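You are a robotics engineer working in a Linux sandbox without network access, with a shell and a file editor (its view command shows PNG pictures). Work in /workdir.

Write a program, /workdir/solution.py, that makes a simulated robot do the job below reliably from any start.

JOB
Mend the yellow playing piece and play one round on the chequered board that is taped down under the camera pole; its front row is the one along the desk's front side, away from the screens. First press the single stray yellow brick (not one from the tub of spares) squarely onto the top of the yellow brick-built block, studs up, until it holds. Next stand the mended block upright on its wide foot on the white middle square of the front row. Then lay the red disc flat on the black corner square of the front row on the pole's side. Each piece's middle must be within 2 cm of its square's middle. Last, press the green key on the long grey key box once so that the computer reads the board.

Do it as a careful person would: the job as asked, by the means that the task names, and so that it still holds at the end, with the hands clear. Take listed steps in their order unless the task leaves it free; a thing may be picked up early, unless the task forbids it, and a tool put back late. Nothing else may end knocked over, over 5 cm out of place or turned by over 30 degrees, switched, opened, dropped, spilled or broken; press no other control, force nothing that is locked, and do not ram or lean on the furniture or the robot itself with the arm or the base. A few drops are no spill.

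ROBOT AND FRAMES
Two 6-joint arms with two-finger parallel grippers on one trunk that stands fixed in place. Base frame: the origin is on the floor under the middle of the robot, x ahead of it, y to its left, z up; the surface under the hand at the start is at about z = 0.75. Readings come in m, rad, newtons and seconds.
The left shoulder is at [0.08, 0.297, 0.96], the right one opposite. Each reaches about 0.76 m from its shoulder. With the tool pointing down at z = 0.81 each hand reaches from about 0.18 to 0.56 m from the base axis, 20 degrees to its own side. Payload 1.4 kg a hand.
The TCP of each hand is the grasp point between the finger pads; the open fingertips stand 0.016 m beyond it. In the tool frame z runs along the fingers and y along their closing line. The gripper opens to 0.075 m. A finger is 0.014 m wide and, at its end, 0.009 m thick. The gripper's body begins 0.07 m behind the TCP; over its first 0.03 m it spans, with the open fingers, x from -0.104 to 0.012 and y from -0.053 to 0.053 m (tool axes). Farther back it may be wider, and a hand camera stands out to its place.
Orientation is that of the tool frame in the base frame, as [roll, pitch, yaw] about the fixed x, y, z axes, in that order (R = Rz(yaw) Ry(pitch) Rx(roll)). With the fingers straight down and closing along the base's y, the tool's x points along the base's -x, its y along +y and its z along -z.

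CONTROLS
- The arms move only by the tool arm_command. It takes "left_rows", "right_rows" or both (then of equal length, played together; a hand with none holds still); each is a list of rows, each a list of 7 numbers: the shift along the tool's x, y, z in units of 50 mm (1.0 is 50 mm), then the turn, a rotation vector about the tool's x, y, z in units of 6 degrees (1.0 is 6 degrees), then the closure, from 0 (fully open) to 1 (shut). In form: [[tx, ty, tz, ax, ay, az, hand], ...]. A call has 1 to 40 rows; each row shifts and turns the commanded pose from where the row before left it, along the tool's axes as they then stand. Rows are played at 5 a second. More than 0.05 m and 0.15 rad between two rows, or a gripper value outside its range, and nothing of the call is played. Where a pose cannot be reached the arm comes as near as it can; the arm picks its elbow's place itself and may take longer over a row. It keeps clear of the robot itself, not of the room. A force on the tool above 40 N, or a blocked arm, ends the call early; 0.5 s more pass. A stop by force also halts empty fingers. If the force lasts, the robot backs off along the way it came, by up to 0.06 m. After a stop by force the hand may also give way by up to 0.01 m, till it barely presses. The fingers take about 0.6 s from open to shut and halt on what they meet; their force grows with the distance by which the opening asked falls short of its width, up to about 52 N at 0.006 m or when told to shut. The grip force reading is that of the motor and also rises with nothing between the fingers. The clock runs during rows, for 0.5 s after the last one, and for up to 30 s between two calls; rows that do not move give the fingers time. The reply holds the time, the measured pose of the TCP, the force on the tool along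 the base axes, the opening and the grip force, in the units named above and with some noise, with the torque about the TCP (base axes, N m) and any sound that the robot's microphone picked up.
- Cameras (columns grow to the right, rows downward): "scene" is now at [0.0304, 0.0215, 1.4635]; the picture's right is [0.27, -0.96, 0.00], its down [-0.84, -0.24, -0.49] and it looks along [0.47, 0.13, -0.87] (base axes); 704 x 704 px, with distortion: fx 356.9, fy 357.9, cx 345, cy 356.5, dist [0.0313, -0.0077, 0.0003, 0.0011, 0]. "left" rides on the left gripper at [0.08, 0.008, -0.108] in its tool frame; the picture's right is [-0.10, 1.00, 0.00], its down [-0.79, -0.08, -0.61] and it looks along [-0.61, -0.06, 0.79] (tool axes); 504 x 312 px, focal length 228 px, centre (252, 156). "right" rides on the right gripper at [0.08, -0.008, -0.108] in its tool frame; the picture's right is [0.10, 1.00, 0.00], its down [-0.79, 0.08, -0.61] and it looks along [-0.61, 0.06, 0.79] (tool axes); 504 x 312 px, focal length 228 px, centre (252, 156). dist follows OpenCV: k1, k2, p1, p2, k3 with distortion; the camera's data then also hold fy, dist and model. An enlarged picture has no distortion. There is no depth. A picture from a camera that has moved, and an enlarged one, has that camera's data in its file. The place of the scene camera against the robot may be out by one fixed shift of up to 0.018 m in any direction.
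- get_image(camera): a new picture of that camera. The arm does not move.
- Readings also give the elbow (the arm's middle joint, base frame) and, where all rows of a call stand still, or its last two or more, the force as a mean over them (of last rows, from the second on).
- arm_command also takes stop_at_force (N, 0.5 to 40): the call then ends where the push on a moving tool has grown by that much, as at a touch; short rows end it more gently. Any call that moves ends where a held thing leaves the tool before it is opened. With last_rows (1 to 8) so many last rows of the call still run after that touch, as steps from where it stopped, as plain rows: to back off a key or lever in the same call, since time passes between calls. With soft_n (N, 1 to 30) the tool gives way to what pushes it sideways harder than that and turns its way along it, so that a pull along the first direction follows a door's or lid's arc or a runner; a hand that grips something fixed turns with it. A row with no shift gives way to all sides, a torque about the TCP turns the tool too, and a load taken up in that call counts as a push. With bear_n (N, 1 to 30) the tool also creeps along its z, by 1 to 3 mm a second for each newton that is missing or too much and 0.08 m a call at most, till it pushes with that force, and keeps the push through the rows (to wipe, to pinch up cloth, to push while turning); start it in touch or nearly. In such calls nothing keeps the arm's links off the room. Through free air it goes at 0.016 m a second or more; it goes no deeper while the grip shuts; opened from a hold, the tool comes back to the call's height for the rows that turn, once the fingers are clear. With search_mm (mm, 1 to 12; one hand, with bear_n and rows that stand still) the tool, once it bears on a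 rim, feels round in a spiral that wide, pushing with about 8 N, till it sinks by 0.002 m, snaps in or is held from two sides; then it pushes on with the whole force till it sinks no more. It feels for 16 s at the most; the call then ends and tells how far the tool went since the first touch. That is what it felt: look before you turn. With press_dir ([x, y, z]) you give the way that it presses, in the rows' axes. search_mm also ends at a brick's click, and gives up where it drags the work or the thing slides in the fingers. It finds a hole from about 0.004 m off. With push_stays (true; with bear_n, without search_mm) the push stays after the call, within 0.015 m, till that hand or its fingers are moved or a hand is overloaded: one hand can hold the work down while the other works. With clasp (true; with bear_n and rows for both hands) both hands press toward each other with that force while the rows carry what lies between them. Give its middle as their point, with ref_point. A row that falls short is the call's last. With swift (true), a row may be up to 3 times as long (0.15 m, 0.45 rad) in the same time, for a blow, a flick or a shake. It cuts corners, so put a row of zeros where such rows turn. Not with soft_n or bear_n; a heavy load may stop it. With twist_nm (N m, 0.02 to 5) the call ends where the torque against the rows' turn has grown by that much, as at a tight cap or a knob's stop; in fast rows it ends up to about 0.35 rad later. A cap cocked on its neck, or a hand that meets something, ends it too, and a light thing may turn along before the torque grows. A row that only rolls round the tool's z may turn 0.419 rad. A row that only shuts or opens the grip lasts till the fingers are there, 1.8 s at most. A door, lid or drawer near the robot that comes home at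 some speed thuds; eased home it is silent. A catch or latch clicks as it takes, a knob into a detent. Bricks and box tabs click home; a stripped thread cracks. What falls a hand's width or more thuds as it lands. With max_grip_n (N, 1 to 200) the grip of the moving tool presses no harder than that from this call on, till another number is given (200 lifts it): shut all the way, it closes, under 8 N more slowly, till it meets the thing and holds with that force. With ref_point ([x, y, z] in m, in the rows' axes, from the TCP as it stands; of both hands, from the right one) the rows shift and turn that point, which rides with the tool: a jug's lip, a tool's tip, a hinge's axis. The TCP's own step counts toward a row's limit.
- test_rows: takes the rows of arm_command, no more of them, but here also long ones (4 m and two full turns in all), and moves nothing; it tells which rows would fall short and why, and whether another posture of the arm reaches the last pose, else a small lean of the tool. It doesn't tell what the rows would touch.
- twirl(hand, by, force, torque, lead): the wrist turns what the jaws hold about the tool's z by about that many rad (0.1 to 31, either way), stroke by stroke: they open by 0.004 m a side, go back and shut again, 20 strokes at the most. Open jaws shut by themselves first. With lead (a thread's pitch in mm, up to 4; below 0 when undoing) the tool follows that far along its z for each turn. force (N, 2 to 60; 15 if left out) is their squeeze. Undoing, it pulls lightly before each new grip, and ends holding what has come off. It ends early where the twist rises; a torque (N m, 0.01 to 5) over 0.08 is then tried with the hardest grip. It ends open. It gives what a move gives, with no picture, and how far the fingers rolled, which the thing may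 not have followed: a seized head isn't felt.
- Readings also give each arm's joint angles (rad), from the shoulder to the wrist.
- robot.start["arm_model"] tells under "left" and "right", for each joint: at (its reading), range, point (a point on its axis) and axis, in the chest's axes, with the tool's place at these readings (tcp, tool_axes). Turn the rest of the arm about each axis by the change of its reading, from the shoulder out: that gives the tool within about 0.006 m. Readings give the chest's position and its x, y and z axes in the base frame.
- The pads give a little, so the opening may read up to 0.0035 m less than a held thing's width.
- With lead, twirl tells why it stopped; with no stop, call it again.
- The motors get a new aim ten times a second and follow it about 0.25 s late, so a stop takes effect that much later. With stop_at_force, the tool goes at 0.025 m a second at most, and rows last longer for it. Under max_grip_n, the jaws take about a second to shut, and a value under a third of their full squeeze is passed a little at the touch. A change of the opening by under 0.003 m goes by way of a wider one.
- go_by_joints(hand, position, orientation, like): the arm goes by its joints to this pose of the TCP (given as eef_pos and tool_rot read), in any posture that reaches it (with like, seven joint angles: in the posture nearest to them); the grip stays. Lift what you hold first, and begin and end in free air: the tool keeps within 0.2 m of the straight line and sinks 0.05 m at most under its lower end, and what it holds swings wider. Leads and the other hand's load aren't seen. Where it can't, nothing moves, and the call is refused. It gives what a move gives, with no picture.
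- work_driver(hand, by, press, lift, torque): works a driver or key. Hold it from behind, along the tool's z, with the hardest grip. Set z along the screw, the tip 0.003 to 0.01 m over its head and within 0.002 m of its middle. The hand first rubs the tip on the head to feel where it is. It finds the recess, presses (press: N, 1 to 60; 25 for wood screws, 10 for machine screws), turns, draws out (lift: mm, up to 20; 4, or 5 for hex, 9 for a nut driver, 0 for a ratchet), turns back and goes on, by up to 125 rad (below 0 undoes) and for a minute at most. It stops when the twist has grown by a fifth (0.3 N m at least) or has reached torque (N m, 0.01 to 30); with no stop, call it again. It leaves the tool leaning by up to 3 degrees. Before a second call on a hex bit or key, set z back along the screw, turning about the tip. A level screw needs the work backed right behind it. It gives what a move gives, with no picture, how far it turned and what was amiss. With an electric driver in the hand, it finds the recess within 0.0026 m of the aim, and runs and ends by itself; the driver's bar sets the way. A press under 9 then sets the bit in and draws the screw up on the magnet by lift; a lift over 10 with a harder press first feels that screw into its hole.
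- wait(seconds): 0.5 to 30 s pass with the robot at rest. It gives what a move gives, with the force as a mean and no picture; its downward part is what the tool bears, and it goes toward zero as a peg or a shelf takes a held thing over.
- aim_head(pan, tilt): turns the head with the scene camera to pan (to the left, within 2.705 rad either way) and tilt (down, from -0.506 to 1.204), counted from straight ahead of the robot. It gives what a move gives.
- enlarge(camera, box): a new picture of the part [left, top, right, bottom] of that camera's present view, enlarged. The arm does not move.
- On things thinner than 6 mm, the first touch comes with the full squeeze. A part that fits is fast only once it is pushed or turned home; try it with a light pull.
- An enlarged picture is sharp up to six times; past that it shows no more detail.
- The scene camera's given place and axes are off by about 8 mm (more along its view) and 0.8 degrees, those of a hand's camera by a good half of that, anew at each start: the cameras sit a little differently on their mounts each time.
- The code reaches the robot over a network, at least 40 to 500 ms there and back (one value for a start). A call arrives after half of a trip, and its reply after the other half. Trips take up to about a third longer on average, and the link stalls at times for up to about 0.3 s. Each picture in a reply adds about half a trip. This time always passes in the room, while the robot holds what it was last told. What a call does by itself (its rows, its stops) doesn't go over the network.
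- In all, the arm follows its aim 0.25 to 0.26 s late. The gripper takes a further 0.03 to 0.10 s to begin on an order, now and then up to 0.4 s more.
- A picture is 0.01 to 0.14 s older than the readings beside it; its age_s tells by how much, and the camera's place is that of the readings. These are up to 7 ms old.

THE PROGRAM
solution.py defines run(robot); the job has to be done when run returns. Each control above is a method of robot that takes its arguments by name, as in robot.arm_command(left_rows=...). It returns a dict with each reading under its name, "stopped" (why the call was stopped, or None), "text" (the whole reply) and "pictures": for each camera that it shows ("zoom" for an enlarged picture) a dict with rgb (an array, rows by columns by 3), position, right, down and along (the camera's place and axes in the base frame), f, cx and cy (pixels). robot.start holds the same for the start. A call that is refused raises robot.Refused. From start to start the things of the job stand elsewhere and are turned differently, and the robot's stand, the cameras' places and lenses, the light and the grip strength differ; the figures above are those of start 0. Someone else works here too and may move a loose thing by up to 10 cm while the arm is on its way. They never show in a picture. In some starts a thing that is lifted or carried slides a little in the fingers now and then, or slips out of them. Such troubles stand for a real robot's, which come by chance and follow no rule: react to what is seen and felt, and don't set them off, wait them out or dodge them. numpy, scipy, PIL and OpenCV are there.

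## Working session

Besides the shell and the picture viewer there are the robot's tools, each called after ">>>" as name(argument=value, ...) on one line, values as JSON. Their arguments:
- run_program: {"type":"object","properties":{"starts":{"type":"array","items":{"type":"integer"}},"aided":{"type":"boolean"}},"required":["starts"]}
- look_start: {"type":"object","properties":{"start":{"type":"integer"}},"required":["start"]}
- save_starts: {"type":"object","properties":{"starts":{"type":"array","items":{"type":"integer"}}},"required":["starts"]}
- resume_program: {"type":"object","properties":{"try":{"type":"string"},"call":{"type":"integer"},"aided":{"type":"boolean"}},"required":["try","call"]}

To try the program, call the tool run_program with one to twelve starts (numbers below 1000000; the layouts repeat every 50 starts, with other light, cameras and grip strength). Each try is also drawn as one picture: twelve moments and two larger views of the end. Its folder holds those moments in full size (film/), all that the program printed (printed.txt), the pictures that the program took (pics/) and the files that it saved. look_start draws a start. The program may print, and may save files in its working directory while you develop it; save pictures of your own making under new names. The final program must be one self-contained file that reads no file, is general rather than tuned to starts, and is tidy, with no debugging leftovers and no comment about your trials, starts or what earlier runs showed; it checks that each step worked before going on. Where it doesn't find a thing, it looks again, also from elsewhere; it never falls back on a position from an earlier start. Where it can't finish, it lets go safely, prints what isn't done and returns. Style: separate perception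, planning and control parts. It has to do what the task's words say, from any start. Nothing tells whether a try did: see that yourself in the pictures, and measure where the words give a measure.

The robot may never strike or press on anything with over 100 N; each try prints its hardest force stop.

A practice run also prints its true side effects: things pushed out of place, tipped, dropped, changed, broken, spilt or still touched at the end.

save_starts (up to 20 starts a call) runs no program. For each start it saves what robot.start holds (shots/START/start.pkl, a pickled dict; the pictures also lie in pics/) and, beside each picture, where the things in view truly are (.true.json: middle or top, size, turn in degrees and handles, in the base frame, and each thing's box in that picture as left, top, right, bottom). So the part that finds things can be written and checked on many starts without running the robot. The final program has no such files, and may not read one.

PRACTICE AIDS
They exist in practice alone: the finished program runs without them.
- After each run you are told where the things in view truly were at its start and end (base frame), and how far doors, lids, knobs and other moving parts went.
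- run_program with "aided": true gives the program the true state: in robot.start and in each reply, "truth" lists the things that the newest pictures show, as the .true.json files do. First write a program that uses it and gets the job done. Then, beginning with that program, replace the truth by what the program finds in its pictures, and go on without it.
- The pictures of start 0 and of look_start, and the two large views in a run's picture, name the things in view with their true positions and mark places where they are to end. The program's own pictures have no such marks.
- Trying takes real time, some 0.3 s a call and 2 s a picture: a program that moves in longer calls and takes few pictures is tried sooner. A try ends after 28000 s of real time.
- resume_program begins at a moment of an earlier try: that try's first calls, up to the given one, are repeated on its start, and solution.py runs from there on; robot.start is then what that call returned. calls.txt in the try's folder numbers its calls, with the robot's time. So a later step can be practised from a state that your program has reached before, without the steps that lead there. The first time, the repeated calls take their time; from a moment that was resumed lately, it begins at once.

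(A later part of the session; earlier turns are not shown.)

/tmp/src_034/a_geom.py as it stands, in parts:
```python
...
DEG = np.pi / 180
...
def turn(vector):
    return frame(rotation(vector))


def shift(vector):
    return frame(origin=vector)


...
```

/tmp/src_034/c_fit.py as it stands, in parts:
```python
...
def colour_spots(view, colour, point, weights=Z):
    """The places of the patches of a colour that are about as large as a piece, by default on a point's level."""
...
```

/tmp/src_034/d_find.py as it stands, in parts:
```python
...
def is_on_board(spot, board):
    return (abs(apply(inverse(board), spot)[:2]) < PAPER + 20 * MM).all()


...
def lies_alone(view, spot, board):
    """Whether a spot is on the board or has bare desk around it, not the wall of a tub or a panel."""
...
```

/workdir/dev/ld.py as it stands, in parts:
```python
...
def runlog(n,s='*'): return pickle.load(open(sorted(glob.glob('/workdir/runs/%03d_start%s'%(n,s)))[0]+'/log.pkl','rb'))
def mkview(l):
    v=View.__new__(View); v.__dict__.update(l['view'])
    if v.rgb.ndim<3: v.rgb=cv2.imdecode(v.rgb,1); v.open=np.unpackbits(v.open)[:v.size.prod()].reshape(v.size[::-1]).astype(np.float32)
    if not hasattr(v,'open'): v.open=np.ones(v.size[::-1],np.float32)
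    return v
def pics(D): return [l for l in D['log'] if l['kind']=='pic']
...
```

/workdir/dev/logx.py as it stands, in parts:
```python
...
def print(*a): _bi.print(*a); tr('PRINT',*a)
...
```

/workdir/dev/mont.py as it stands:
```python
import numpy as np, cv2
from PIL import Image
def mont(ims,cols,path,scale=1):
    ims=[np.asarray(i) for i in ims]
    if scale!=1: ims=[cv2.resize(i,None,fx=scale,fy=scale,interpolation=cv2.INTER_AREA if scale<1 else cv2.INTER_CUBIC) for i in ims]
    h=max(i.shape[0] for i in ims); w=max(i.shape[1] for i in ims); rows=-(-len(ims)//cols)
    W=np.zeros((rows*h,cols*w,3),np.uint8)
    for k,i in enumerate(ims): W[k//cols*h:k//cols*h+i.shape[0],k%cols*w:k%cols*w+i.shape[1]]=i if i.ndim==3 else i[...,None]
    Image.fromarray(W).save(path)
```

```bash
cd /workdir; cat src/c_fit.py; cat dev/xf.py; cat dev/tr.sh dev/mk.sh dev/mkf.py
```

```text
# ======================================================================================
# Perception: fitting shapes to pictures
# ======================================================================================

PIECE_MERIT, HELD_MERIT, BOARD_MERIT, KEY_MERIT = 0.45, 0.5, 0.5, 0.62      # a true fit scores more than this


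class View:
    """A picture with the pose of its camera and the solids that are known to block its sight."""

    def __init__(self, picture, pose, hidden=()):
        self.rgb, self.pose = picture["rgb"], pose
        self.origin = self.pose[:3, 3]
        self.focal = np.array([picture["f"], picture.get("fy") or picture["f"]])
        self.centre = np.array([picture["cx"], picture["cy"]]) - 0.5
        self.size = np.array(self.rgb.shape[1::-1])
        if picture.get("dist") is not None:
            matrix = np.array([[self.focal[0], 0, self.centre[0]], [0, self.focal[1], self.centre[1]], [0, 0, 1]])
            self.rgb = cv2.undistort(self.rgb, matrix, np.array(picture["dist"], float))
        self.open = np.ones(self.rgb.shape[:2], np.float32)
        self.hide(hidden)

    def hide(self, solids):
        self.open = self.open * (1 - cv2.dilate(self.outline(solids), np.ones((7, 7), np.uint8)))

    @staticmethod
    def stated_pose(picture):
        axes = np.array([picture["right"], picture["down"], picture["along"]]).T
        return frame(Rotation.from_matrix(axes).as_matrix(), picture["position"])

    def around(self, point, radius):
        """The part of the view within a radius of a point."""
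        part, middle, half = copy.copy(self), self.project(point), radius * self.scale_at(point)
        low = np.clip(middle - half, 0, self.size - 32).astype(int)
        high = np.clip(middle + half, low + 32, self.size).astype(int)
        part.rgb, part.open = (image[low[1]:high[1], low[0]:high[0]] for image in (self.rgb, self.open))
        part.centre, part.size = self.centre - low, high - low
        return part

    def local(self, points):
        return (np.asarray(points) - self.origin) @ self.pose[:3, :3]

    def project(self, points):
        local = self.local(points)
        return local[..., :2] / np.maximum(local[..., 2:], 1e-3) * self.focal + self.centre

    def rays(self, pixels):
        flat = (np.asarray(pixels, float) - self.centre) / self.focal
        return unit(np.concatenate([flat, np.ones_like(flat[..., :1])], -1) @ self.pose[:3, :3].T)

    def on_rays(self, pixels, point, weights):
        """The spots on the pixels' rays that are nearest to a point, the axes counting as the weights say."""
        rays = self.rays(pixels)
        distances = dot(rays * weights, (point - self.origin) * weights) / (dot(rays * weights, rays * weights) + 1e-9)
        return self.origin + rays * np.maximum(distances, MM)[:, None]

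    def values_at(self, image, points):
        return sample(image, self.project(points))

    def scale_at(self, point):
        """Pixels to the metre at a point."""
        return self.focal[0] / self.local(point)[2]

    def slid(self, shape, pose, pixels):
        """A shape's pose after it has slid over the picture by so many pixels."""
        return shift(self.pose[:3, :2] @ pixels / self.scale_at(apply(pose, shape.middle))) @ pose

    def outline(self, solids, scale=1.0):
        """The mask of convex solids, each given by its corners."""
        mask = np.zeros((int(self.size[1] * scale), int(self.size[0] * scale)), np.uint8)
        for corners in solids:
            pixels = np.clip((self.project(corners) + 0.5) * scale - 0.5, -2e4, 2e4)
            cv2.fillConvexPoly(mask, cv2.convexHull(np.round(pixels * 16).astype(np.int32)), 1, shift=4)
        return mask

    def edge_normals(self, points, tangents):
        """The pixels of points on edges, and the edges' normals in the picture."""
        pixels = self.project(points)
        along = self.project(points + tangents * 1e-4) - pixels
        return pixels, unit(np.stack([along[..., 1], -along[..., 0]], -1))


def sample(image, pixels):
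    """Values of an image between its pixels; zero outside."""
    flat = np.ascontiguousarray(pixels, np.float32).reshape(-1, pixels.shape[-2], 2)
    values = cv2.remap(image, flat, None, cv2.INTER_LINEAR, borderValue=0)
    return values.reshape(pixels.shape[:-1] + image.shape[2:])


class EdgeFitter:
    """Finds the pose at which a shape's edges lie on the edges of one view, tilting it only if allowed."""

    BINS = 8

    def __init__(self, view, may_tilt=True):
        self.view, self.may_tilt = view, may_tilt
        rgb = view.rgb.astype(np.float32)
        light = rgb[..., :2].mean(2)
        norm = 32 * (cv2.GaussianBlur(light, (0, 0), 5) + 15)
        self.tensor = np.zeros(light.shape + (2,), np.float32)
        for channel in (light, light - rgb[..., 2]):
            smooth = cv2.GaussianBlur(channel, (0, 0), 0.8)
            gx, gy = cv2.Scharr(smooth, cv2.CV_32F, 1, 0) / norm, cv2.Scharr(smooth, cv2.CV_32F, 0, 1) / norm
            self.tensor += np.dstack([gx * gx - gy * gy, 2 * gx * gy])

    @staticmethod
    def _across(tensor, normals):
        nx, ny = normals[..., 0], normals[..., 1]
        return np.sqrt(np.clip(tensor[..., 0] * (nx * nx - ny * ny) + tensor[..., 1] * 2 * nx * ny, 0, None))

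    def _profiles(self, pixels, normals, offsets):
        """Edge strength along each point's normal."""
        spots = pixels[:, None] + normals[:, None] * offsets[:, None]
        return self._across(sample(self.tensor, spots), normals[:, None])

    def _edges(self, shape, pose):
        points, tangents = shape.visible_edges(pose, self.view.origin)
        clear = self.view.values_at(self.view.open, apply(pose, points)) > 0.9
        return points[clear], tangents[clear]

    def _in_picture(self, pose, points, tangents):
        return self.view.edge_normals(apply(pose, points), tangents @ pose[:3, :3].T)

    def score(self, shape, pose):
        """From 0 to 1: how well the picture shows the edges of the shape at this pose."""
        points, tangents = self._edges(shape, pose)
        if len(points) < 40:
            return 0.0
        strength = self._profiles(*self._in_picture(pose, points, tangents), np.array([-0.7, 0, 0.7])).max(1)
        return float((strength / (strength + 0.03)).mean())

    def refine(self, shape, pose, widths=(3, 2, 1.5, 1.5, 1.2, 1.2)):
        """Draws the shape's edges onto the nearest edges of the picture."""
        may_turn = [self.may_tilt, self.may_tilt, shape is not DISC]
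        damping = np.diag(np.r_[[1e4] * 3, np.where(may_turn, 30, 1e12)])
        for width in widths:
            points, tangents = self._edges(shape, pose)
            if len(points) < 40:
                break
            pixels, normals = self._in_picture(pose, points, tangents)
            offsets = np.arange(-2.5 * width - 2, 2.5 * width + 2.01, 0.25)
            strength = gaussian_filter1d(self._profiles(pixels, normals, offsets), 3.5, axis=1)
            peaks = (strength >= np.roll(strength, 1, 1)) & (strength > np.roll(strength, -1, 1))
            peaks[:, [0, -1]] = False
            merit = peaks * strength / (strength + 0.04) * np.exp(-0.5 * (offsets / (1.5 * width)) ** 2)
            targets = pixels + normals * offsets[merit.argmax(1), None]
            for _ in range(4):
                placed = apply(pose, points)
                local = self.view.local(placed)
                miss = ((self.view.project(placed) - targets) * normals).sum(1)
                slope = np.c_[normals, -(normals * local[:, :2]).sum(1) / local[:, 2]] / local[:, 2:]
                slope = slope @ self.view.pose[:3, :3].T * self.view.focal[0]
                jacobian = np.c_[slope, np.cross(placed - pose[:3, 3], slope)]
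                weighted = jacobian.T * merit.max(1) / (1 + (miss / (0.6 * width)) ** 2)
                pose = displaced(pose, -np.linalg.solve(weighted @ jacobian + damping, weighted @ miss))
        return pose

    def _response_maps(self):
        """Half-size maps of edge strength, one for each edge direction."""
        maps = []
        for normal in circle(2 * self.BINS)[:self.BINS].astype(np.float32):
            strength = self._across(self.tensor, normal)
            strength = cv2.GaussianBlur(cv2.dilate(strength / (strength + 0.05), np.ones((3, 3))), (0, 0), 1.2)
            strength = strength[::2, ::2]
            maps.append((strength - 0.7 * cv2.GaussianBlur(strength, (0, 0), 3.5)) * self.view.open[::2, ::2])
        return np.array(maps)

    def search(self, shape, guesses, radius, tries=4):
        """Slides each guess over the picture by up to `radius`; returns the best score and pose."""
        scale = self.view.scale_at(apply(guesses[0], shape.middle))
        reach = int(np.clip(radius * scale / 2, 2, 24))
        maps = np.pad(self._response_maps, [(0, 0), (2 * reach,) * 2, (2 * reach,) * 2])
        windows = np.lib.stride_tricks.sliding_window_view(maps, (2 * reach + 1,) * 2, (1, 2))
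        found, seen_at = [], None
        for pose in guesses:
            if seen_at is None or np.trace(seen_at[:3, :3].T @ pose[:3, :3]) < 1 + 2 * np.cos(12 * DEG):
                seen_at = pose
                points, tangents = (a[::2] for a in shape.visible_edges(pose, self.view.origin))
            pixels, normals = self._in_picture(pose, points, tangents)
            bins = np.round(heading(normals.T) / np.pi * self.BINS).astype(int) % self.BINS
            cells = np.clip(np.round(pixels / 2).astype(int) + reach, 0, np.array(windows.shape[2:0:-1]) - 1)
            response = windows[bins, cells[:, 1], cells[:, 0]].mean(0)
            row, column = np.unravel_index(response.argmax(), response.shape)
            found.append((response.max(), pose, 2 * (np.array([column, row]) - reach)))
        results = []
        for _, pose, slide in sorted(found, key=lambda item: -item[0])[:tries]:
            pose = self.refine(shape, self.view.slid(shape, pose, slide))
            results.append((self.score(shape, pose), pose))
        return max(results, key=lambda item: item[0])


def poses_around(shape, pose, eye, tilt, yaw, depth):
    """Guesses around a pose, within so much tilt, yaw and distance from the eye."""
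    middle = apply(pose, shape.middle)
    sight = unit(middle - eye)
    across = unit(np.cross(Z, sight))
    return [shift(sight * d) @ turned_about(pose, a * across + b * np.cross(across, Z) + c * Z, middle)
            for c in steps_within(yaw, 3 * DEG) for a in steps_within(tilt, 3 * DEG)
            for b in steps_within(tilt, 4 * DEG) for d in steps_within(depth, 4 * MM)]


def colour_mask(rgb, colour):
    red, green, blue = np.moveaxis(cv2.GaussianBlur(rgb.astype(np.float32), (0, 0), 0.7), 2, 0)
    if colour == "yellow":
        least = np.interp(green, [0, 200, 240], [5, 95, 55])       # overexposed yellow is pale
        mask = (green - blue > least) & (green > 0.55 * red) & (green < 1.1 * red)
    elif colour == "red":
        mask = (red - np.maximum(green, blue) > 0.22 * red + 6) & (abs(green - blue) < 0.45 * (red - green))
    else:
        mask = (green - red > 0.3 * green + 5) & (green - blue > 0.2 * green + 3)
    return mask.astype(np.uint8)


def colour_spots(view, colour, point, weights=Z):
    """The places of the patches of a colour that are about as large as a piece, by default on a point's level."""
    mask = cv2.morphologyEx(colour_mask(view.rgb, colour) * (view.open > 0), cv2.MORPH_CLOSE, np.ones((3, 3)))
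    _, _, stats, centres = cv2.connectedComponentsWithStats(mask)
    spots = view.on_rays(centres[1:], point, weights)
    sizes = [np.sqrt(area) / view.scale_at(spot) for area, spot in zip(stats[1:, cv2.CC_STAT_AREA], spots)]
    return [spot for spot, size in zip(spots, sizes) if 8 * MM < size < 70 * MM]


class OutlineFitter:
    """Compares a piece's outline with the patches of its colour in one view."""

    RESOLUTION = 1.2 / MM

    def __init__(self, view, colour, spot):
        self.view, self.scale = view, self.RESOLUTION / view.scale_at(spot)
        size = tuple((view.size * self.scale).astype(int))
        evidence = (colour_mask(view.rgb, colour) - np.float32(0.5)) * view.open
        self.evidence = cv2.resize(evidence, size, interpolation=cv2.INTER_AREA)
        self.open = cv2.resize(view.open, size, interpolation=cv2.INTER_AREA)

    def _template(self, piece, pose):
        """Weights that ask for the colour inside the outline, and for none in a rim around it."""
        inside = self.view.outline(piece.placed(pose), self.scale)
        rim = (cv2.dilate(inside, np.ones((7, 7), np.uint8)) - inside) * self.open
        inside = inside * self.open
        return inside / max(inside.sum(), 50) - rim / max(rim.sum(), 50)

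    def score(self, piece, pose):
        """Up to 1: how well the picture shows the piece's outline at this pose."""
        return float((self._template(piece, pose) * self.evidence).sum())

    def slide(self, piece, pose, radius):
        """Slides a pose over the picture by up to `radius`; returns the best score and pose."""
        reach, template = int(radius * self.RESOLUTION), self._template(piece, pose)
        x, y, width, height = cv2.boundingRect((template != 0).astype(np.uint8))
        if not width:
            return 0.0, pose
        window = np.pad(self.evidence, reach)[y:y + height + 2 * reach, x:x + width + 2 * reach]
        response = cv2.matchTemplate(window, template[y:y + height, x:x + width], cv2.TM_CCORR)
        _, score, _, place = cv2.minMaxLoc(response)
        return score, self.view.slid(piece, pose, (np.array(place) - reach) / self.scale)


def fit_piece(view, piece, guesses, radius, tilt=0.0, depth=0.0):
    """Finds a piece by its outline among the guesses and then by its edges.

    Returns the pose, or None, and the evidence for it, which grows with the length of edge that fits.
    """
    middle = apply(guesses[0], piece.middle)
    view = view.around(middle, piece.span / 2 + radius + 6 * MM)
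    outlines = OutlineFitter(view, piece.colour, middle)
    rough = sorted((outlines.slide(piece, guess, radius) for guess in guesses), key=lambda fit: -fit[0])
    distinct = []
    for score, pose in rough:
        alike = any(np.linalg.norm(difference(pose, other)[3:]) < 25 * DEG for other in distinct)
        if score > max(0.4, rough[0][0] - 0.12) and len(distinct) < 4 and not alike:
            distinct.append(pose)
    edges, fits = EdgeFitter(view, may_tilt=tilt > 0), [(None, 0.0)]
    for pose in distinct:
        yaw = min(6 * DEG, piece.symmetry)
        score, pose = edges.search(piece, poses_around(piece, pose, view.origin, tilt, yaw, depth), 4 * MM, 3)
        outline, length = outlines.score(piece, pose), len(piece.visible_edges(pose, view.origin)[0])
        if score * outline > PIECE_MERIT:
            chance = 0.4 if is_upright(pose) else 0.5          # a fallen piece needs better proof
            fits.append((pose, (score - chance) * length * outline ** 4))
    return max(fits, key=lambda fit: fit[1])


def board_pattern():
    """Points spread over the board and a little beyond it, and whether each is white."""
    along = np.array([-108, -93, -78, -58, -39, -19, 0, 19, 39, 58, 78, 93, 108]) * MM
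    points = np.array(list(itertools.product(along, along, [0])))
    square = np.round(points[:, :2] / SQUARE)
    black = (abs(square).max(1) <= 1) & (square.sum(1) % 2 == 0)
    return points, ((abs(points[:, :2]) < PAPER).all(1) & ~black).astype(np.float32)


PATTERN_POINTS, PATTERN_WHITE = board_pattern()


def pattern_scores(view, poses):
    """For each pose of the board, the correlation of its pattern with what the picture shows."""
    image = np.dstack([cv2.GaussianBlur(view.rgb.min(2).astype(np.float32), (0, 0), 1) / 255, view.open])
    scores = []
    for part in np.array_split(poses, len(poses) // 4000 + 1):
        grey, weight = np.moveaxis(view.values_at(image, apply(part, PATTERN_POINTS)), -1, 0)
        total = weight.sum(1, keepdims=True) + 1e-6
        grey, white = (values - dot(values, weight)[:, None] / total for values in (grey, PATTERN_WHITE))
        spread = np.sqrt((dot(grey ** 2, weight) + 0.003 * total[:, 0]) * dot(white ** 2, weight)) + 1e-6
        scores.append(dot(grey * white, weight) / spread * np.minimum(total[:, 0] / 50, 1))
    return np.concatenate(scores)


def fit_board(view, guess, spreads):
    """The board's pose, or None. It is sought among poses scattered around a guess, by one spread after another."""
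    edges, random = EdgeFitter(view), np.random.default_rng(0)
    pivot = guess[:3, 3] + 0.2 * unit(view.origin - guess[:3, 3])
    for spread in spreads:
        pose, scatter = guess, random.normal(size=(6000, 6)) * [1, 1, 0.5, 3, 3, 3] * spread
        scatter[0] = 0
        for share in (1, 0.5, 0.3, 0.15):
            turns = Rotation.from_rotvec(scatter[:, 3:] * share).as_matrix()
            poses = np.repeat(pose[None], len(scatter), 0)
            poses[:, :3, :3] = turns @ pose[:3, :3]
            poses[:, :3, 3] = pivot + turns @ (pose[:3, 3] - pivot) + scatter[:, :3] * share
            pose = poses[pattern_scores(view, poses).argmax()]
        pose = edges.refine(BOARD, pose, widths=(8, 6, 4, 3, 2, 1.5, 1.2))
        if min(edges.score(BOARD, pose), pattern_scores(view, pose[None])[0]) > BOARD_MERIT:
            return pose
    return None


def calibrate_mount(picture, tool, opening):
    """The hand camera's pose in the tool frame, corrected so that the fingers' edges fit."""
    view = View(picture, inverse(tool) @ View.stated_pose(picture))
    points = np.concatenate([np.linspace(a, b, n) for (a, b), n in zip(FINGER_EDGES, FINGER_EDGE_POINTS)])
    tangents = np.repeat(unit(FINGER_EDGES[:, 1] - FINGER_EDGES[:, 0]), FINGER_EDGE_POINTS, 0)
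    points, tangents = (np.r_[a, a * [1, -1, 1]] for a in (points + Y * opening / 2, tangents))
    nx, ny = view.edge_normals(points, tangents)[1].T
    grey = cv2.GaussianBlur(np.log(view.rgb.astype(np.float32).mean(2) + 10), (0, 0), 0.9)
    gradient = np.dstack([cv2.Sobel(grey, cv2.CV_32F, 1, 0), cv2.Sobel(grey, cv2.CV_32F, 0, 1)]) / 8

    def merit(offsets):
        gx, gy = np.moveaxis(sample(gradient, view.project(points - offsets[:, None])), -1, 0)
        strength = np.clip(abs(gx * nx + gy * ny) - abs(gx * ny - gy * nx), 0, None)
        return (strength / (strength + 0.04)).mean(1)

    sideways, forward = np.arange(-12, 12.1, 0.6), np.arange(-22, 22.1, 1.5)
    grid = np.array(list(itertools.product(sideways, sideways, forward))) @ view.pose[:3, :3].T
    best = grid[np.concatenate([merit(part * MM) for part in np.array_split(grid, 16)]).argmax()]
    simplex = best + np.r_[np.zeros((1, 3)), np.eye(3) / 2]
    result = minimize(lambda offset: -merit(offset[None] * MM)[0], best, method="Nelder-Mead",
                      options=dict(initial_simplex=simplex, xatol=0.02, fatol=1e-4))
    return shift(result.x * MM) @ view.pose
_SC={}
_run0=run
def run(robot):
    k=np.r_[robot.start['left_eef_pos'],robot.start['right_eef_pos']]
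    name=min(_TABLE,key=lambda n:np.linalg.norm(k-_TABLE[n])); print('SCENARIO',name); _SC['todo']=name.split('@')[0].split('+')
    _run0(robot)
def _take(prefix):
    for s in _SC['todo']:
        if s.startswith(prefix): _SC['todo'].remove(s); print('INJECT',s); return s
_holds=Mender.holds
def holds(self):
    if _take('hang'):
        self.arm.rise(13*MM,step=5*MM); raise Setback('injected')
    return _holds(self)
Mender.holds=holds
_seat=Mender.seat_brick
def seat_brick(self):
    _seat(self)
    if _take('loose'):
        self.carrier.release(); raise Setback('injected')
Mender.seat_brick=seat_brick
_co=Carrier.carry_over
def carry_over(self,goal,obstacles,height=CARRY_HEIGHT):
    s=_take('slip'+self.piece.name[:2])
    if not s:
        s=_take('tip'+self.piece.name[:2])
        if not s: return _co(self,goal,obstacles,height)
        # drop it tipped by so many degrees about the tool's y
        a=float(s[5:]); self.arm.move(self.arm.command@turn(Y*a*DEG)); self.arm.set_opening(self.grasp.width+20*MM); self.arm.rise(20*MM); self.arm.closure=1.0
        raise Setback('injected')
    _SC['slip']=(self.arm,float(s[6:])/100,self.grasp.width); return _co(self,goal,obstacles,height)
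Carrier.carry_over=carry_over
_act0=Link.act
def act(self,control,**k):
    if 'slip' not in _SC: return _act0(self,control,**k)
    arm,share,w=_SC.pop('slip'); key=arm.side+'_rows'; rows=k[key]; n=int(share*(len(rows)-2)); rows=rows[:n+2]
    for r in rows[n:]: r[6]=1-(w+10*MM)/FULL_OPENING
    k[key]=rows; r=dict(_act0(self,control,**k)); r['stopped']='injected slip'; _act0(self,'arm_command',**{key:[[0]*6+[rows[-1][6]]]}); return r
Link.act=act
#!/bin/bash
# tr.sh run[:start] [grep -v pattern]
r=${1%%:*}; s=${1#*:}; [ "$s" = "$1" ] && s='*'
for d in /workdir/runs/$(printf %03d $((10#$r)))_start$s; do echo "== $d"; grep -Ev "${2:-^  m}" $d/trace.txt | sed 's/  */ /g; s/\[ /[/g' | cut -c1-${3:-170}; done
#!/bin/bash
# mk.sh [experiment] : builds solution.py (with the logger)
cd /workdir; cat src/*.py ${1:+dev/rs.py dev/$1} dev/logx.py > solution.py; python3 -c "import ast;ast.parse(open('solution.py').read())"
# mkf.py start:scenario ... : builds solution.py with injected faults (practice only)
import sys,pickle,glob,numpy as np,subprocess
T={}
for a in sys.argv[1:]:
    s,sc=a.split(':'); S=pickle.load(open('/workdir/shots/%s/start.pkl'%s,'rb')); T[sc+'@'+s]=list(map(float,np.r_[S['left_eef_pos'],S['right_eef_pos']]))
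open('/workdir/dev/xf_gen.py','w').write('_TABLE=%r\n'%T+open('/workdir/dev/xf.py').read())
subprocess.run('cd /workdir; cat src/*.py dev/xf_gen.py dev/logx.py > solution.py',shell=True)
```

```bash
cd /workdir; ls runs | tail -12; cat dev/logx.py; cat dev/w.py; dev/tr.sh 35:23 zzz 200 | sed -n 85,135p
```

```text
034_start72
034_start73
034_start75
034_start77
035_start10
035_start17
035_start18
035_start21
035_start23
035_start28
035_start5
035_start8
# appended to the program for development only
import pickle as _pk, time as _tm, sys as _sys, builtins as _bi, traceback as _tb
np.set_printoptions(precision=1,suppress=True,linewidth=200)
LOG=[]; _F=open('trace.txt','w'); _ST={}
def tr(*a): _bi.print(*a,file=_F,flush=True)
def print(*a): _bi.print(*a); tr('PRINT',*a)
def desc(T): return np.r_[T[:3,3]*1e3,np.degrees([-T[1,2],T[0,2],heading(T[:3,0])])]
def mmdeg(d): return np.r_[d[:3]*1e3,np.degrees(d[3:])]
def _who(k=2,n=3):
    f=_sys._getframe(k); o=[]
    while f and len(o)<n:
        if f.f_code.co_name not in('follow','move','act','look','<lambda>','w','<genexpr>'): o.append(f.f_code.co_name)
        f=f.f_back
    return '<'.join(o)
_act=Link.act
def act(self,control,**k):
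    r=_act(self,control,**k); LOG.append(dict(kind='move',control=control,args=k,r={a:b for a,b in r.items() if a not in('pictures','truth','arm_model')})); _ST['n']=_ST.get('n',0)+1
    a=_sys._getframe(1).f_locals.get('self')
    if isinstance(a,Arm): tr('  m%d %s %s t%.0f'%(_ST['n'],a.side[0],_who(2,2),r['time']),a.pose[:3,3]*1e3,'F%.1f op%.1f'%(a.force,a.opening*1e3),r['stopped'] or '',r.get('heard') or '',' '.join(x[x.find('(row'):] for x in r['text'].split('\n') if 'out of reach' in x))
    elif r.get('heard'): tr('HEARD',r['heard'])
    if r.get('heard') or r['stopped']: _bi.print('t%.0f'%r['time'],_who(2,2),r.get('heard') or '',(r['stopped'] or '')[:80])
    return r
Link.act=act
_pic=Link.picture
def picture(self,*a):
    _ST["n"]=_ST.get("n",0)+1
    r=self.robot.get_image(camera=a[0]) if len(a)<2 or a[1] is None else self.robot.enlarge(camera=a[0],box=[float(e) for e in a[1]])
    if r.get("heard"): tr("HEARD in picture",r["heard"])
    return r["pictures"][a[0] if len(a)<2 or a[1] is None else "zoom"]
Link.picture=picture
_look=Camera.look
def look(self,*a,**k):
    v=_look(self,*a,**k); d=dict(v.__dict__); d['open']=np.packbits(v.open>0); d['rgb']=cv2.imencode('.png',v.rgb)[1]
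    arm=getattr(self,'arm',None)
    LOG.append(dict(kind='pic',i=sum(l['kind']=='pic' for l in LOG),cam=self.name,tag=_who(2,1),view=d,tool=arm and arm.pose,opening=arm and arm.opening,time=self.link.readings['time'],fits=[],calls=[],at=a[:2])); v.log=LOG[-1]; return v
Camera.look=look
def _name(s): return [k for k,v in globals().items() if v is s][0]
def _note(view,shape,s,T,what):
    if hasattr(view,'log'):
        view.log['fits'].append((s,T,_name(shape),view.project(apply(T,shape.visible_edges(T,view.origin)[0])))); tr(' p%d %s %s %s %.2f'%(view.log['i'],view.log['tag'],what,_name(shape),s),desc(T))
_fp=fit_piece
def fit_piece(view,piece,*a,**k):
    _ST['in']=[]; T,e=_fp(view,piece,*a,**k); c=_ST.pop('in'); view.log['calls'].append(('fit_piece',_name(piece),a,k))
    if T is None: tr(' p%d %s %s NONE'%(view.log['i'],view.log['tag'],_name(piece)),['%.2f'%x for x,_ in c])
    else: _note(view,piece,[x for x,t in c if t is T][0],T,'e%.0f o%.2f up%.1f'%(e,OutlineFitter(view,piece.colour,T[:3,3]).score(piece,T),T[2,2]))
    return T,e
_fb=fit_board
def fit_board(view,*a):
    T=_fb(view,*a); view.log['calls'].append(('fit_board','BOARD',a,{}))
    if T is None: tr(' p%d board NONE'%view.log['i'])
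    else: _note(view,BOARD,EdgeFitter(view).score(BOARD,T),T,'board')
    return T
_search=EdgeFitter.search
def search(self,shape,*a,**k):
    s,T=_search(self,shape,*a,**k)
    if 'in' in _ST: _ST['in'].append((s,T))
    else: self.view.log['calls'].append(('search',_name(shape),a,k)); _note(self.view,shape,s,T,'edges')
    return s,T
EdgeFitter.search=search
def _wrap(name,show):
    f=globals()[name]
    def w(*a,**k):
        r=f(*a,**k); tr(name,None if r is None else show(r)); return r
    globals()[name]=w
_wrap('gauge_hold',lambda H:desc(FINGERS_DOWN@H)); _wrap('find_pole',lambda p:p*1e3); _wrap('is_taped',str)
_wrap('explain_fits',lambda d:'; '.join('%s %s'%(p.name,desc(T)) for p,T in d.items()))
_wrap('plan_transfer',lambda t:'%s %s m%.2f w%.0f hold %s goal %s'%(t.piece.name,t.side,t.merit,t.grasp.width*1e3,desc(FINGERS_DOWN@t.grasp.hold)[3:],desc(t.goal)))
_wrap('calibrate_mount',lambda T:T[:3,3]*1e3); _wrap('facing_front',desc)
_run=run
def run(robot):
    t0=_tm.process_time()
    try: _run(robot)
    except Exception: tr(_tb.format_exc()); raise
    finally: tr('cpu %.0f'%(_tm.process_time()-t0)); _pk.dump(dict(log=LOG,start=robot.start),open('log.pkl','wb'))
_wrap('gauge_seat',lambda r:mmdeg(r[1]))
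_press=Arm.press
def press(self,*a):
    m=_sys._getframe(1).f_locals.get('self'); r=_press(self,*a)
    if isinstance(m,Mender):
        tr('LOADED w%.0f F%.1f/%.1f'%(m.carrier.grasp.width*1e3,self.force,self.free_force),'corr',mmdeg(m.correction),'SNAP' if self.link.heard('snap') else ''); gauge_seat(self.camera,m.carrier.pose,m.block,m.seat)
    return r
Arm.press=press
# python3 w.py run[:start] sel cols scale [nofits] [fullsize]: montage of logged views with fits
import pickle,sys,glob; sys.path.insert(0,'/workdir/dev'); from mont import *
ims=[]
for spec in sys.argv[1].split('+'):
  for d in sorted(glob.glob("/workdir/runs/%03d_start%s"%(int(spec.split(":")[0]),(spec.split(":")+["*"])[1]))):
    P=[l for l in pickle.load(open(d+'/log.pkl','rb'))['log'] if l['kind']=='pic']
    sel=sys.argv[2].split(',') if len(sys.argv)>2 and sys.argv[2] else None
    if sel: sel=[x for s in sel for x in ([str(i) for i in range(int(s.split('-')[0]),int(s.split('-')[1])+1)] if '-' in s else [s])]
    for k,l in enumerate(P):
      if sel is None or l['tag'] in sel or str(k) in sel:
        im=cv2.imdecode(l['view']['rgb'],1)
        if (len(sys.argv)<=5 or sys.argv[5]=='f') and l['fits']:
            f=max(l['fits'],key=lambda f:f[0])
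            for u in f[3]: cv2.circle(im,tuple(np.round(np.clip(u,-999,999)*16).astype(int)),6 if im.shape[0]<400 else 20,(0,90,255),-1,cv2.LINE_AA,4)
        if im.shape[0]>312: im=cv2.resize(im,(312,312),interpolation=cv2.INTER_AREA) if len(sys.argv)<=6 else im
        cv2.putText(im,'s%s p%d %s %s'%(d.split('start')[1],k,l['tag'][:11],' '.join('%.2f'%f[0] for f in l['fits'])),(4,16),0,0.5,(0,255,255),1); ims.append(im)
mont(ims,int(sys.argv[3]) if len(sys.argv)>3 else 4,'/workdir/dev/m1.png',float(sys.argv[4]) if len(sys.argv)>4 else 0.8)
 p32 find_pieces e72 o0.94 up1.0 DISC 0.89 [341.4 -140.3 758.7 -0. -0. -0. ]
explain_fits mended block [326.3 130.6 750. 0. 0. 70.1]; disc [345.2 -142. 750. -0. 0. -0. ]
plan_transfer brick left m1.16 w32 hold [0. 0. 90.] goal [404.8 57.9 750. -0. 0. 130.1]
 m74 l travel<sight t115 [324.3 133.1 841.6] F0.6 op45.2 
 p34 sight_piece e138 o0.91 up1.0 MENDED 0.65 [322.2 124.9 752.7 -2.5 -2.7 74. ]
 m77 l straddle<grip t118 [319.8 129.1 839.5] F-1.3 op45.2 
 m78 l run_in<straddle t119 [322.1 125.7 825.8] F2.0 op45.2 
 m79 l run_in<straddle t121 [319.6 127.1 816.6] F1.4 op45.2 
 p35 track_piece e186 o0.92 up1.0 MENDED 0.71 [321.8 125.5 752. -2.4 -1. 74. ]
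 m81 l sink<straddle t124 [319.4 126.2 802.5] F2.0 op45.2 
 p36 track_piece e205 o0.93 up1.0 MENDED 0.72 [321.1 125.4 751.7 -2.3 -0.8 73.8]
 m83 l sink<straddle t125 [319.6 126.2 801. ] F2.0 op45.2 
 m84 l set_opening<grip t126 [319.3 126. 801. ] F1.7 op30.6 
 m85 l rise<holds t128 [317. 128.4 815.1] F-2.1 op30.6 
 p37 gauge_hold edges BRICK 0.69 [317.3 127.3 794.2 -1. 0.6 74.4]
 p37 gauge_hold BRICK NONE ['0.57', '0.53', '0.47', '0.49']
gauge_hold [-0.4 -0.3 -20.9 0. 2.8 90. ]
 p38 track_piece e149 o0.90 up1.0 BLOCK 0.72 [316.6 126.6 751.8 -3. -2.6 76.3]
 p38 track_piece e143 o0.90 up1.0 BLOCK 0.72 [316.6 126.6 751.8 -2.9 -2.6 76.3]
 m88 l run_in<seat_brick t133 [313.6 128.3 806.1] F1.6 op30.6 
 m89 l run_in<seat_brick t135 [312.9 129.4 802.9] F0.8 op30.6 
 m90 l run_in<seat_brick t137 [314.4 129.3 805.5] F1.3 op30.6 
 p39 track_piece e160 o0.89 up1.0 BLOCK 0.75 [314.1 127.1 751.9 -2.6 -0.9 76.8]
 m92 l run_in<seat_brick t140 [313.8 129.2 804.1] F1.6 op30.6 
 p40 track_piece e160 o0.89 up1.0 BLOCK 0.76 [313.7 126.8 751.3 -2.6 -0.9 76.9]
 m94 l sink<seat_brick t142 [314.1 128.9 800.5] F4.0 op30.6 
 p41 gauge_seat edges BRICK 0.67 [314.6 127.9 780.2 -1.1 -0.3 77.3]
 p41 gauge_seat e169 o0.90 up1.0 BLOCK 0.76 [315.3 126.8 751.1 -3. -3.3 78. ]
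gauge_seat [-0.1 -0.4 1.2 3.3 -1.2 -0.8]
 m96 l press<press t144 [313.7 129.9 797.8] F13.9 op30.6 snap 
LOADED w32 F13.9/1.6 corr [0.1 0.2 0. 0. 0. 0.3] SNAP
 p42 gauge_seat edges BRICK 0.65 [316.5 128. 774.8 -3.2 -1.6 76.4]
 p42 gauge_seat e169 o0.93 up1.0 BLOCK 0.73 [315.5 127.9 749.4 -2.8 -3.9 77.5]
gauge_seat [-0.3 0.1 1.3 2.1 0.9 -1.1]
 m98 l press_home<prove_stack t146 [313.8 129.2 799.3] F2.8 op30.6 
 m99 l rise<holds t148 [311.4 130.8 814.4] F-2.8 op30.6 
 p43 gauge_hold edges BRICK 0.66 [310.1 130.9 795.9 1.9 0.8 79.5]
 p43 gauge_hold BRICK NONE ['0.56', '0.52', '0.47', '0.49']
gauge_hold [-2.4 0.1 -18.4 0. 4.6 90. ]
 p44 track_piece e133 o0.87 up1.0 BLOCK 0.71 [313.9 129.1 763.2 -1.7 -2.6 77.4]
 p44 track_piece e157 o0.91 up1.0 BLOCK 0.74 [312.1 129.4 766.3 -1.1 -0.4 77.5]
 m102 l run_in<set_down t152 [313.5 128.9 803.8] F1.9 op30.6 
 m103 l sink<touch_down t154 [314.1 128.1 800.3] F4.8 op30.6 pop 
 m104 l sink<touch_down t155 [314.3 128.1 800.6] F2.6 op30.6 
 m105 l set_opening<let_go t156 [314.2 128.1 800.5] F1.9 op39.4 
 m106 l rise<release t159 [312.3 129.5 861.4] F-2.9 op39.4 
 m107 l travel<park t164 [259.4 379.4 968.5] F-1.6 op39.4 
 p46 find_pieces BRICK NONE ['0.55', '0.56', '0.62', '0.64']
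 p46 find_pieces BLOCK NONE ['0.50', '0.43', '0.41', '0.38']
 p46 find_pieces e138 o0.89 up1.0 MENDED 0.61 [316.1 126.4 770.6 0. 0. 75.1]
 p47 find_pieces DISC NONE []
```

```bash
cd /workdir; dev/tr.sh 35:8 | head -50; cat dev/ld.py
```

```text
== /workdir/runs/035_start8
PRINT SCENARIO slipbr95@8
calibrate_mount [84.2 8.4 -109. ]
calibrate_mount [81.9 -7.8 -111.3]
 p1 find_taped_board board BOARD 0.92 [587. 58.9 758.5 0.2 0.4 -0.8]
is_taped True
 p3 find_green_key edges KEYS 0.45 [725.3 -433.9 807.7 1.1 -0. 79.2]
 p4 find_green_key edges KEYS 0.83 [556.9 -250.2 776.3 -1.1 1.2 -91.7]
facing_front [598.4 56.2 753. 0. 0. -0.8]
find_pole [-0. -146. -0.]
 p7 find_pieces BRICK NONE ['0.58', '0.59', '0.61', '0.62']
 p7 find_pieces e238 o0.93 up1.0 BLOCK 0.74 [414.1 31.5 743.3 -0. -0. 82.6]
 p7 find_pieces e123 o0.81 up1.0 MENDED 0.68 [416. 31.8 730.1 0. -0. 82.7]
 p8 find_pieces e122 o0.89 up1.0 BRICK 0.77 [334.9 128.4 740.7 0. -0. 89.3]
 p8 find_pieces BLOCK NONE ['0.63', '0.31', '0.40', '0.28']
 p8 find_pieces MENDED NONE ['0.32', '0.37', '0.32', '0.28']
 p9 find_pieces DISC NONE []
 p10 find_pieces DISC NONE []
 p11 find_pieces DISC NONE []
 p12 find_pieces DISC NONE []
 p13 find_pieces e71 o0.95 up1.0 DISC 0.90 [380.6 -54.5 755.7 -0. 0. 0. ]
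explain_fits block [410.6 31.2 750. 0. 0. 82.6]; brick [331.1 126.7 750. -0. 0. 89.3]; disc [383.4 -54.9 750. -0. -0. 0. ]
plan_transfer brick left m1.18 w16 hold [-0. 0. 180.] goal [410.6 31.2 778.8 0. 0. 82.6]
 p15 sight_piece e112 o0.92 up1.0 BRICK 0.78 [320.8 125.6 750.6 0.4 1.1 86.3]
 p16 track_piece e114 o0.91 up1.0 BRICK 0.79 [320.3 124.8 750.9 0.6 0.9 86.6]
 p17 track_piece e111 o0.89 up1.0 BRICK 0.79 [320.1 124.1 749.5 -0.4 0.5 86.9]
 p18 gauge_hold edges BRICK 0.74 [317.9 125.4 784.3 -0.3 0.3 87.1]
gauge_hold [1.6 0. -21.1 0. -1.2 -180. ]
PRINT INJECT slipbr95
PRINT Setback: injected slip
 p20 find_pieces BRICK NONE ['0.59', '0.58', '0.62', '0.63']
 p20 find_pieces e236 o0.94 up1.0 BLOCK 0.74 [407.9 30.8 743.4 -0. -0. 82.6]
 p20 find_pieces e125 o0.83 up1.0 MENDED 0.68 [409.5 31.1 730.6 0. 0. 82.7]
 p21 find_pieces DISC NONE []
 p22 find_pieces DISC NONE []
 p23 find_pieces DISC NONE []
 p24 find_pieces e71 o0.95 up1.0 DISC 0.90 [374.5 -55.1 755.7 -0. 0. 0. ]
explain_fits None
explain_fits None
explain_fits None
explain_fits None
explain_fits None
 p30 find_pieces BRICK NONE ['0.57', '0.57', '0.67', '0.64']
 p30 find_pieces e234 o0.95 up1.0 BLOCK 0.75 [407.4 35.4 742.8 0. -0. 82.8]
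 p30 find_pieces e140 o0.83 up1.0 MENDED 0.68 [408.4 35.5 731.5 0. -0. 82.8]
 p31 find_pieces DISC NONE []
 p32 find_pieces e76 o0.97 up1.0 DISC 0.90 [373.1 -49.6 756.4 0. -0. -0. ]
explain_fits None
 p34 find_pieces BRICK NONE ['0.50', '0.54', '0.53', '0.67']
 p34 find_pieces e236 o0.94 up1.0 BLOCK 0.73 [406.5 27.7 742.9 -0. -0. 82.6]
import sys,pickle,glob,time; sys.path.insert(0,'/workdir/dev')
exec(''.join(open(f).read() for f in sorted(glob.glob('/workdir/src/*.py'))))
from mont import mont; from lay import layout
np.set_printoptions(precision=1,suppress=True,linewidth=220)
def desc(T): return np.r_[T[:3,3]*1e3,np.degrees([-T[1,2],T[0,2],heading(T[:3,0])])]
def mmdeg(d): return np.r_[d[:3]*1e3,np.degrees(d[3:])]
def start(i): return pickle.load(open(f'/workdir/shots/{i}/start.pkl','rb'))
def runlog(n,s='*'): return pickle.load(open(sorted(glob.glob('/workdir/runs/%03d_start%s'%(n,s)))[0]+'/log.pkl','rb'))
def mkview(l):
    v=View.__new__(View); v.__dict__.update(l['view'])
    if v.rgb.ndim<3: v.rgb=cv2.imdecode(v.rgb,1); v.open=np.unpackbits(v.open)[:v.size.prod()].reshape(v.size[::-1]).astype(np.float32)
    if not hasattr(v,'open'): v.open=np.ones(v.size[::-1],np.float32)
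    return v
def pics(D): return [l for l in D['log'] if l['kind']=='pic']
def over(v,S,T,s=1.0,im=None):
    im=cv2.resize(v.rgb,None,fx=s,fy=s,interpolation=cv2.INTER_CUBIC) if im is None else im
    for u in v.project(apply(T,S.visible_edges(T,v.origin)[0])): cv2.circle(im,tuple(np.round(((u+.5)*s-.5)*16).astype(int)),8,(255,0,255),-1,cv2.LINE_AA,4)
    return im
```

```bash
cd /workdir; ls runs/035_start8 runs/035_start8/film; cat runs/035_start8/printed.txt | head; python3 dev/w.py 35:8 19,20,25,26,27,28 3 1.0 n f
```

```text
runs/035_start8:
calls.txt
film
film.png
log.pkl
pics
printed.txt
solution.py
trace.txt

runs/035_start8/film:
00_0s.png
01_1113s.png
02_1264s.png
03_1415s.png
04_1516s.png
05_1604s.png
06_1666s.png
07_1703s.png
08_1772s.png
09_1835s.png
10_1844s.png
11_1873s.png
SCENARIO slipbr95@8
INJECT slipbr95
t60 travel<carry_over  injected slip
Setback: injected slip
Setback: not all of the pieces were found
Setback: not all of the pieces were found
Setback: not all of the pieces were found
Setback: not all of the pieces were found
Setback: not all of the pieces were found
Setback: not all of the pieces were found
```

View /workdir/dev/m1.png

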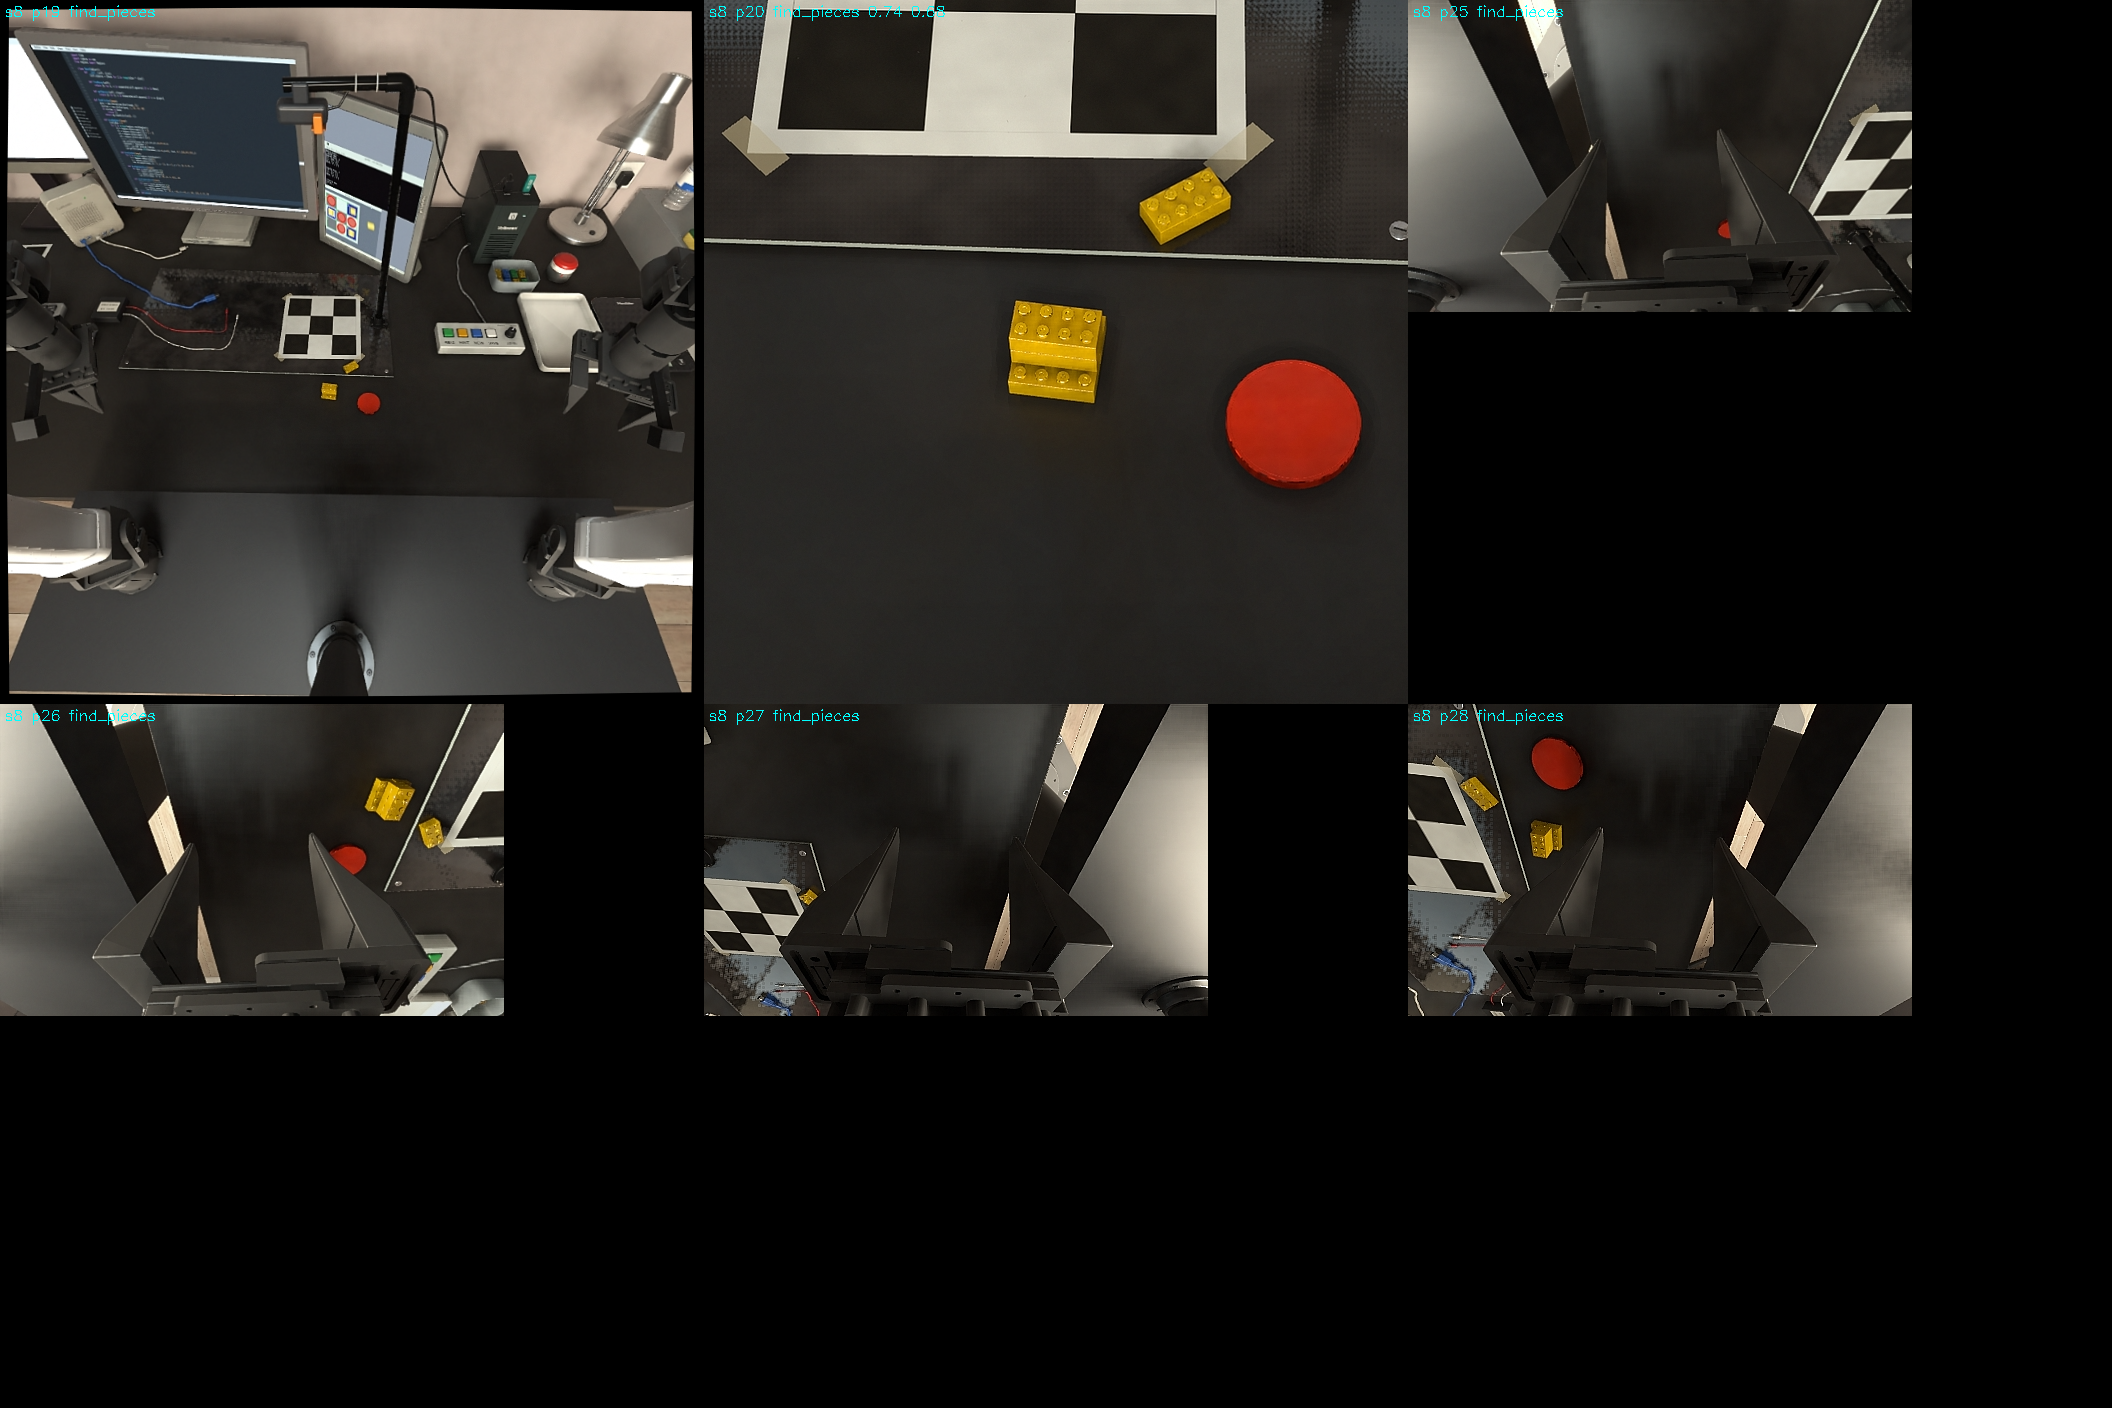

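```bash
cd /workdir; cat > dev/t29.py <<'E'
exec(open('/workdir/dev/ld.py').read())
D=runlog(35,8); P=pics(D); v=mkview(P[19])
board=shift([0.592,0.056,0.753])@turn(Z*-0.8*DEG)
for s in colour_spots(v,'yellow',Z*0.76): print(s*1e3,is_on_board(s,board),lies_alone(v,s,board))
E
python3 dev/t29.py; grep -H "pop" runs/0{1,2,3}*/trace.txt | grep -v PRINT | sed 's/  */ /g; s/runs.//; s/.trace.txt//' | cut -c1-150
```

```text
[1620.3  106.7  760. ] False False
[1045.7  -29.8  760. ] False False
[1041.3   40.1  760. ] False False
[971.1 -83.7 760. ] False False
[937.1 -23.4 760. ] False False
[  906.2 -1036.4   760. ] False False
[ 765.5 -430.1  760. ] False False
[ 759.1 -487.1  760. ] False False
[ 563. -292.  760.] False False
[464.6 -17.5 760. ] False False
[402.3  31.1 760. ] False True
019_start0: m14 l press<run t124 [287.1 107.5 793.9] lag [-10.7 23.9 -29.5] F20.7 op30.1 pop
021_start0:HEARD pop
023_start2: m359 r rise<pick_up t607 [180.9 56. 824.8] lag [-0.6 1.4 2.8] F-2.9 op31.4 pop, thud, thud
026_start34: m49 l rise<put_back t95 [198.9 93.6 835.2] F-3.0 op34.1 pop 
027_start27: m192 l set_opening<let_go t338 [481.6 98.8 777.3] F2.4 op57.6 pop 
027_start51: m195 l set_opening<let_go t355 [480. 100.9 776.7] F2.1 op57.1 pop 
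029_start27: m84 l press<press t126 [228.5 211.1 793.2] F20.1 op30.6 pop, snap 
033_start52: m106 l press<press t210 [312.7 47. 796.1] F15.4 op30.4 snap, pop 
033_start55: m63 l press<press t90 [438.5 -3.2 797.3] F13.1 op14.3 snap, pop 
035_start23: m103 l sink<touch_down t154 [314.1 128.1 800.3] F4.8 op30.6 pop 
```

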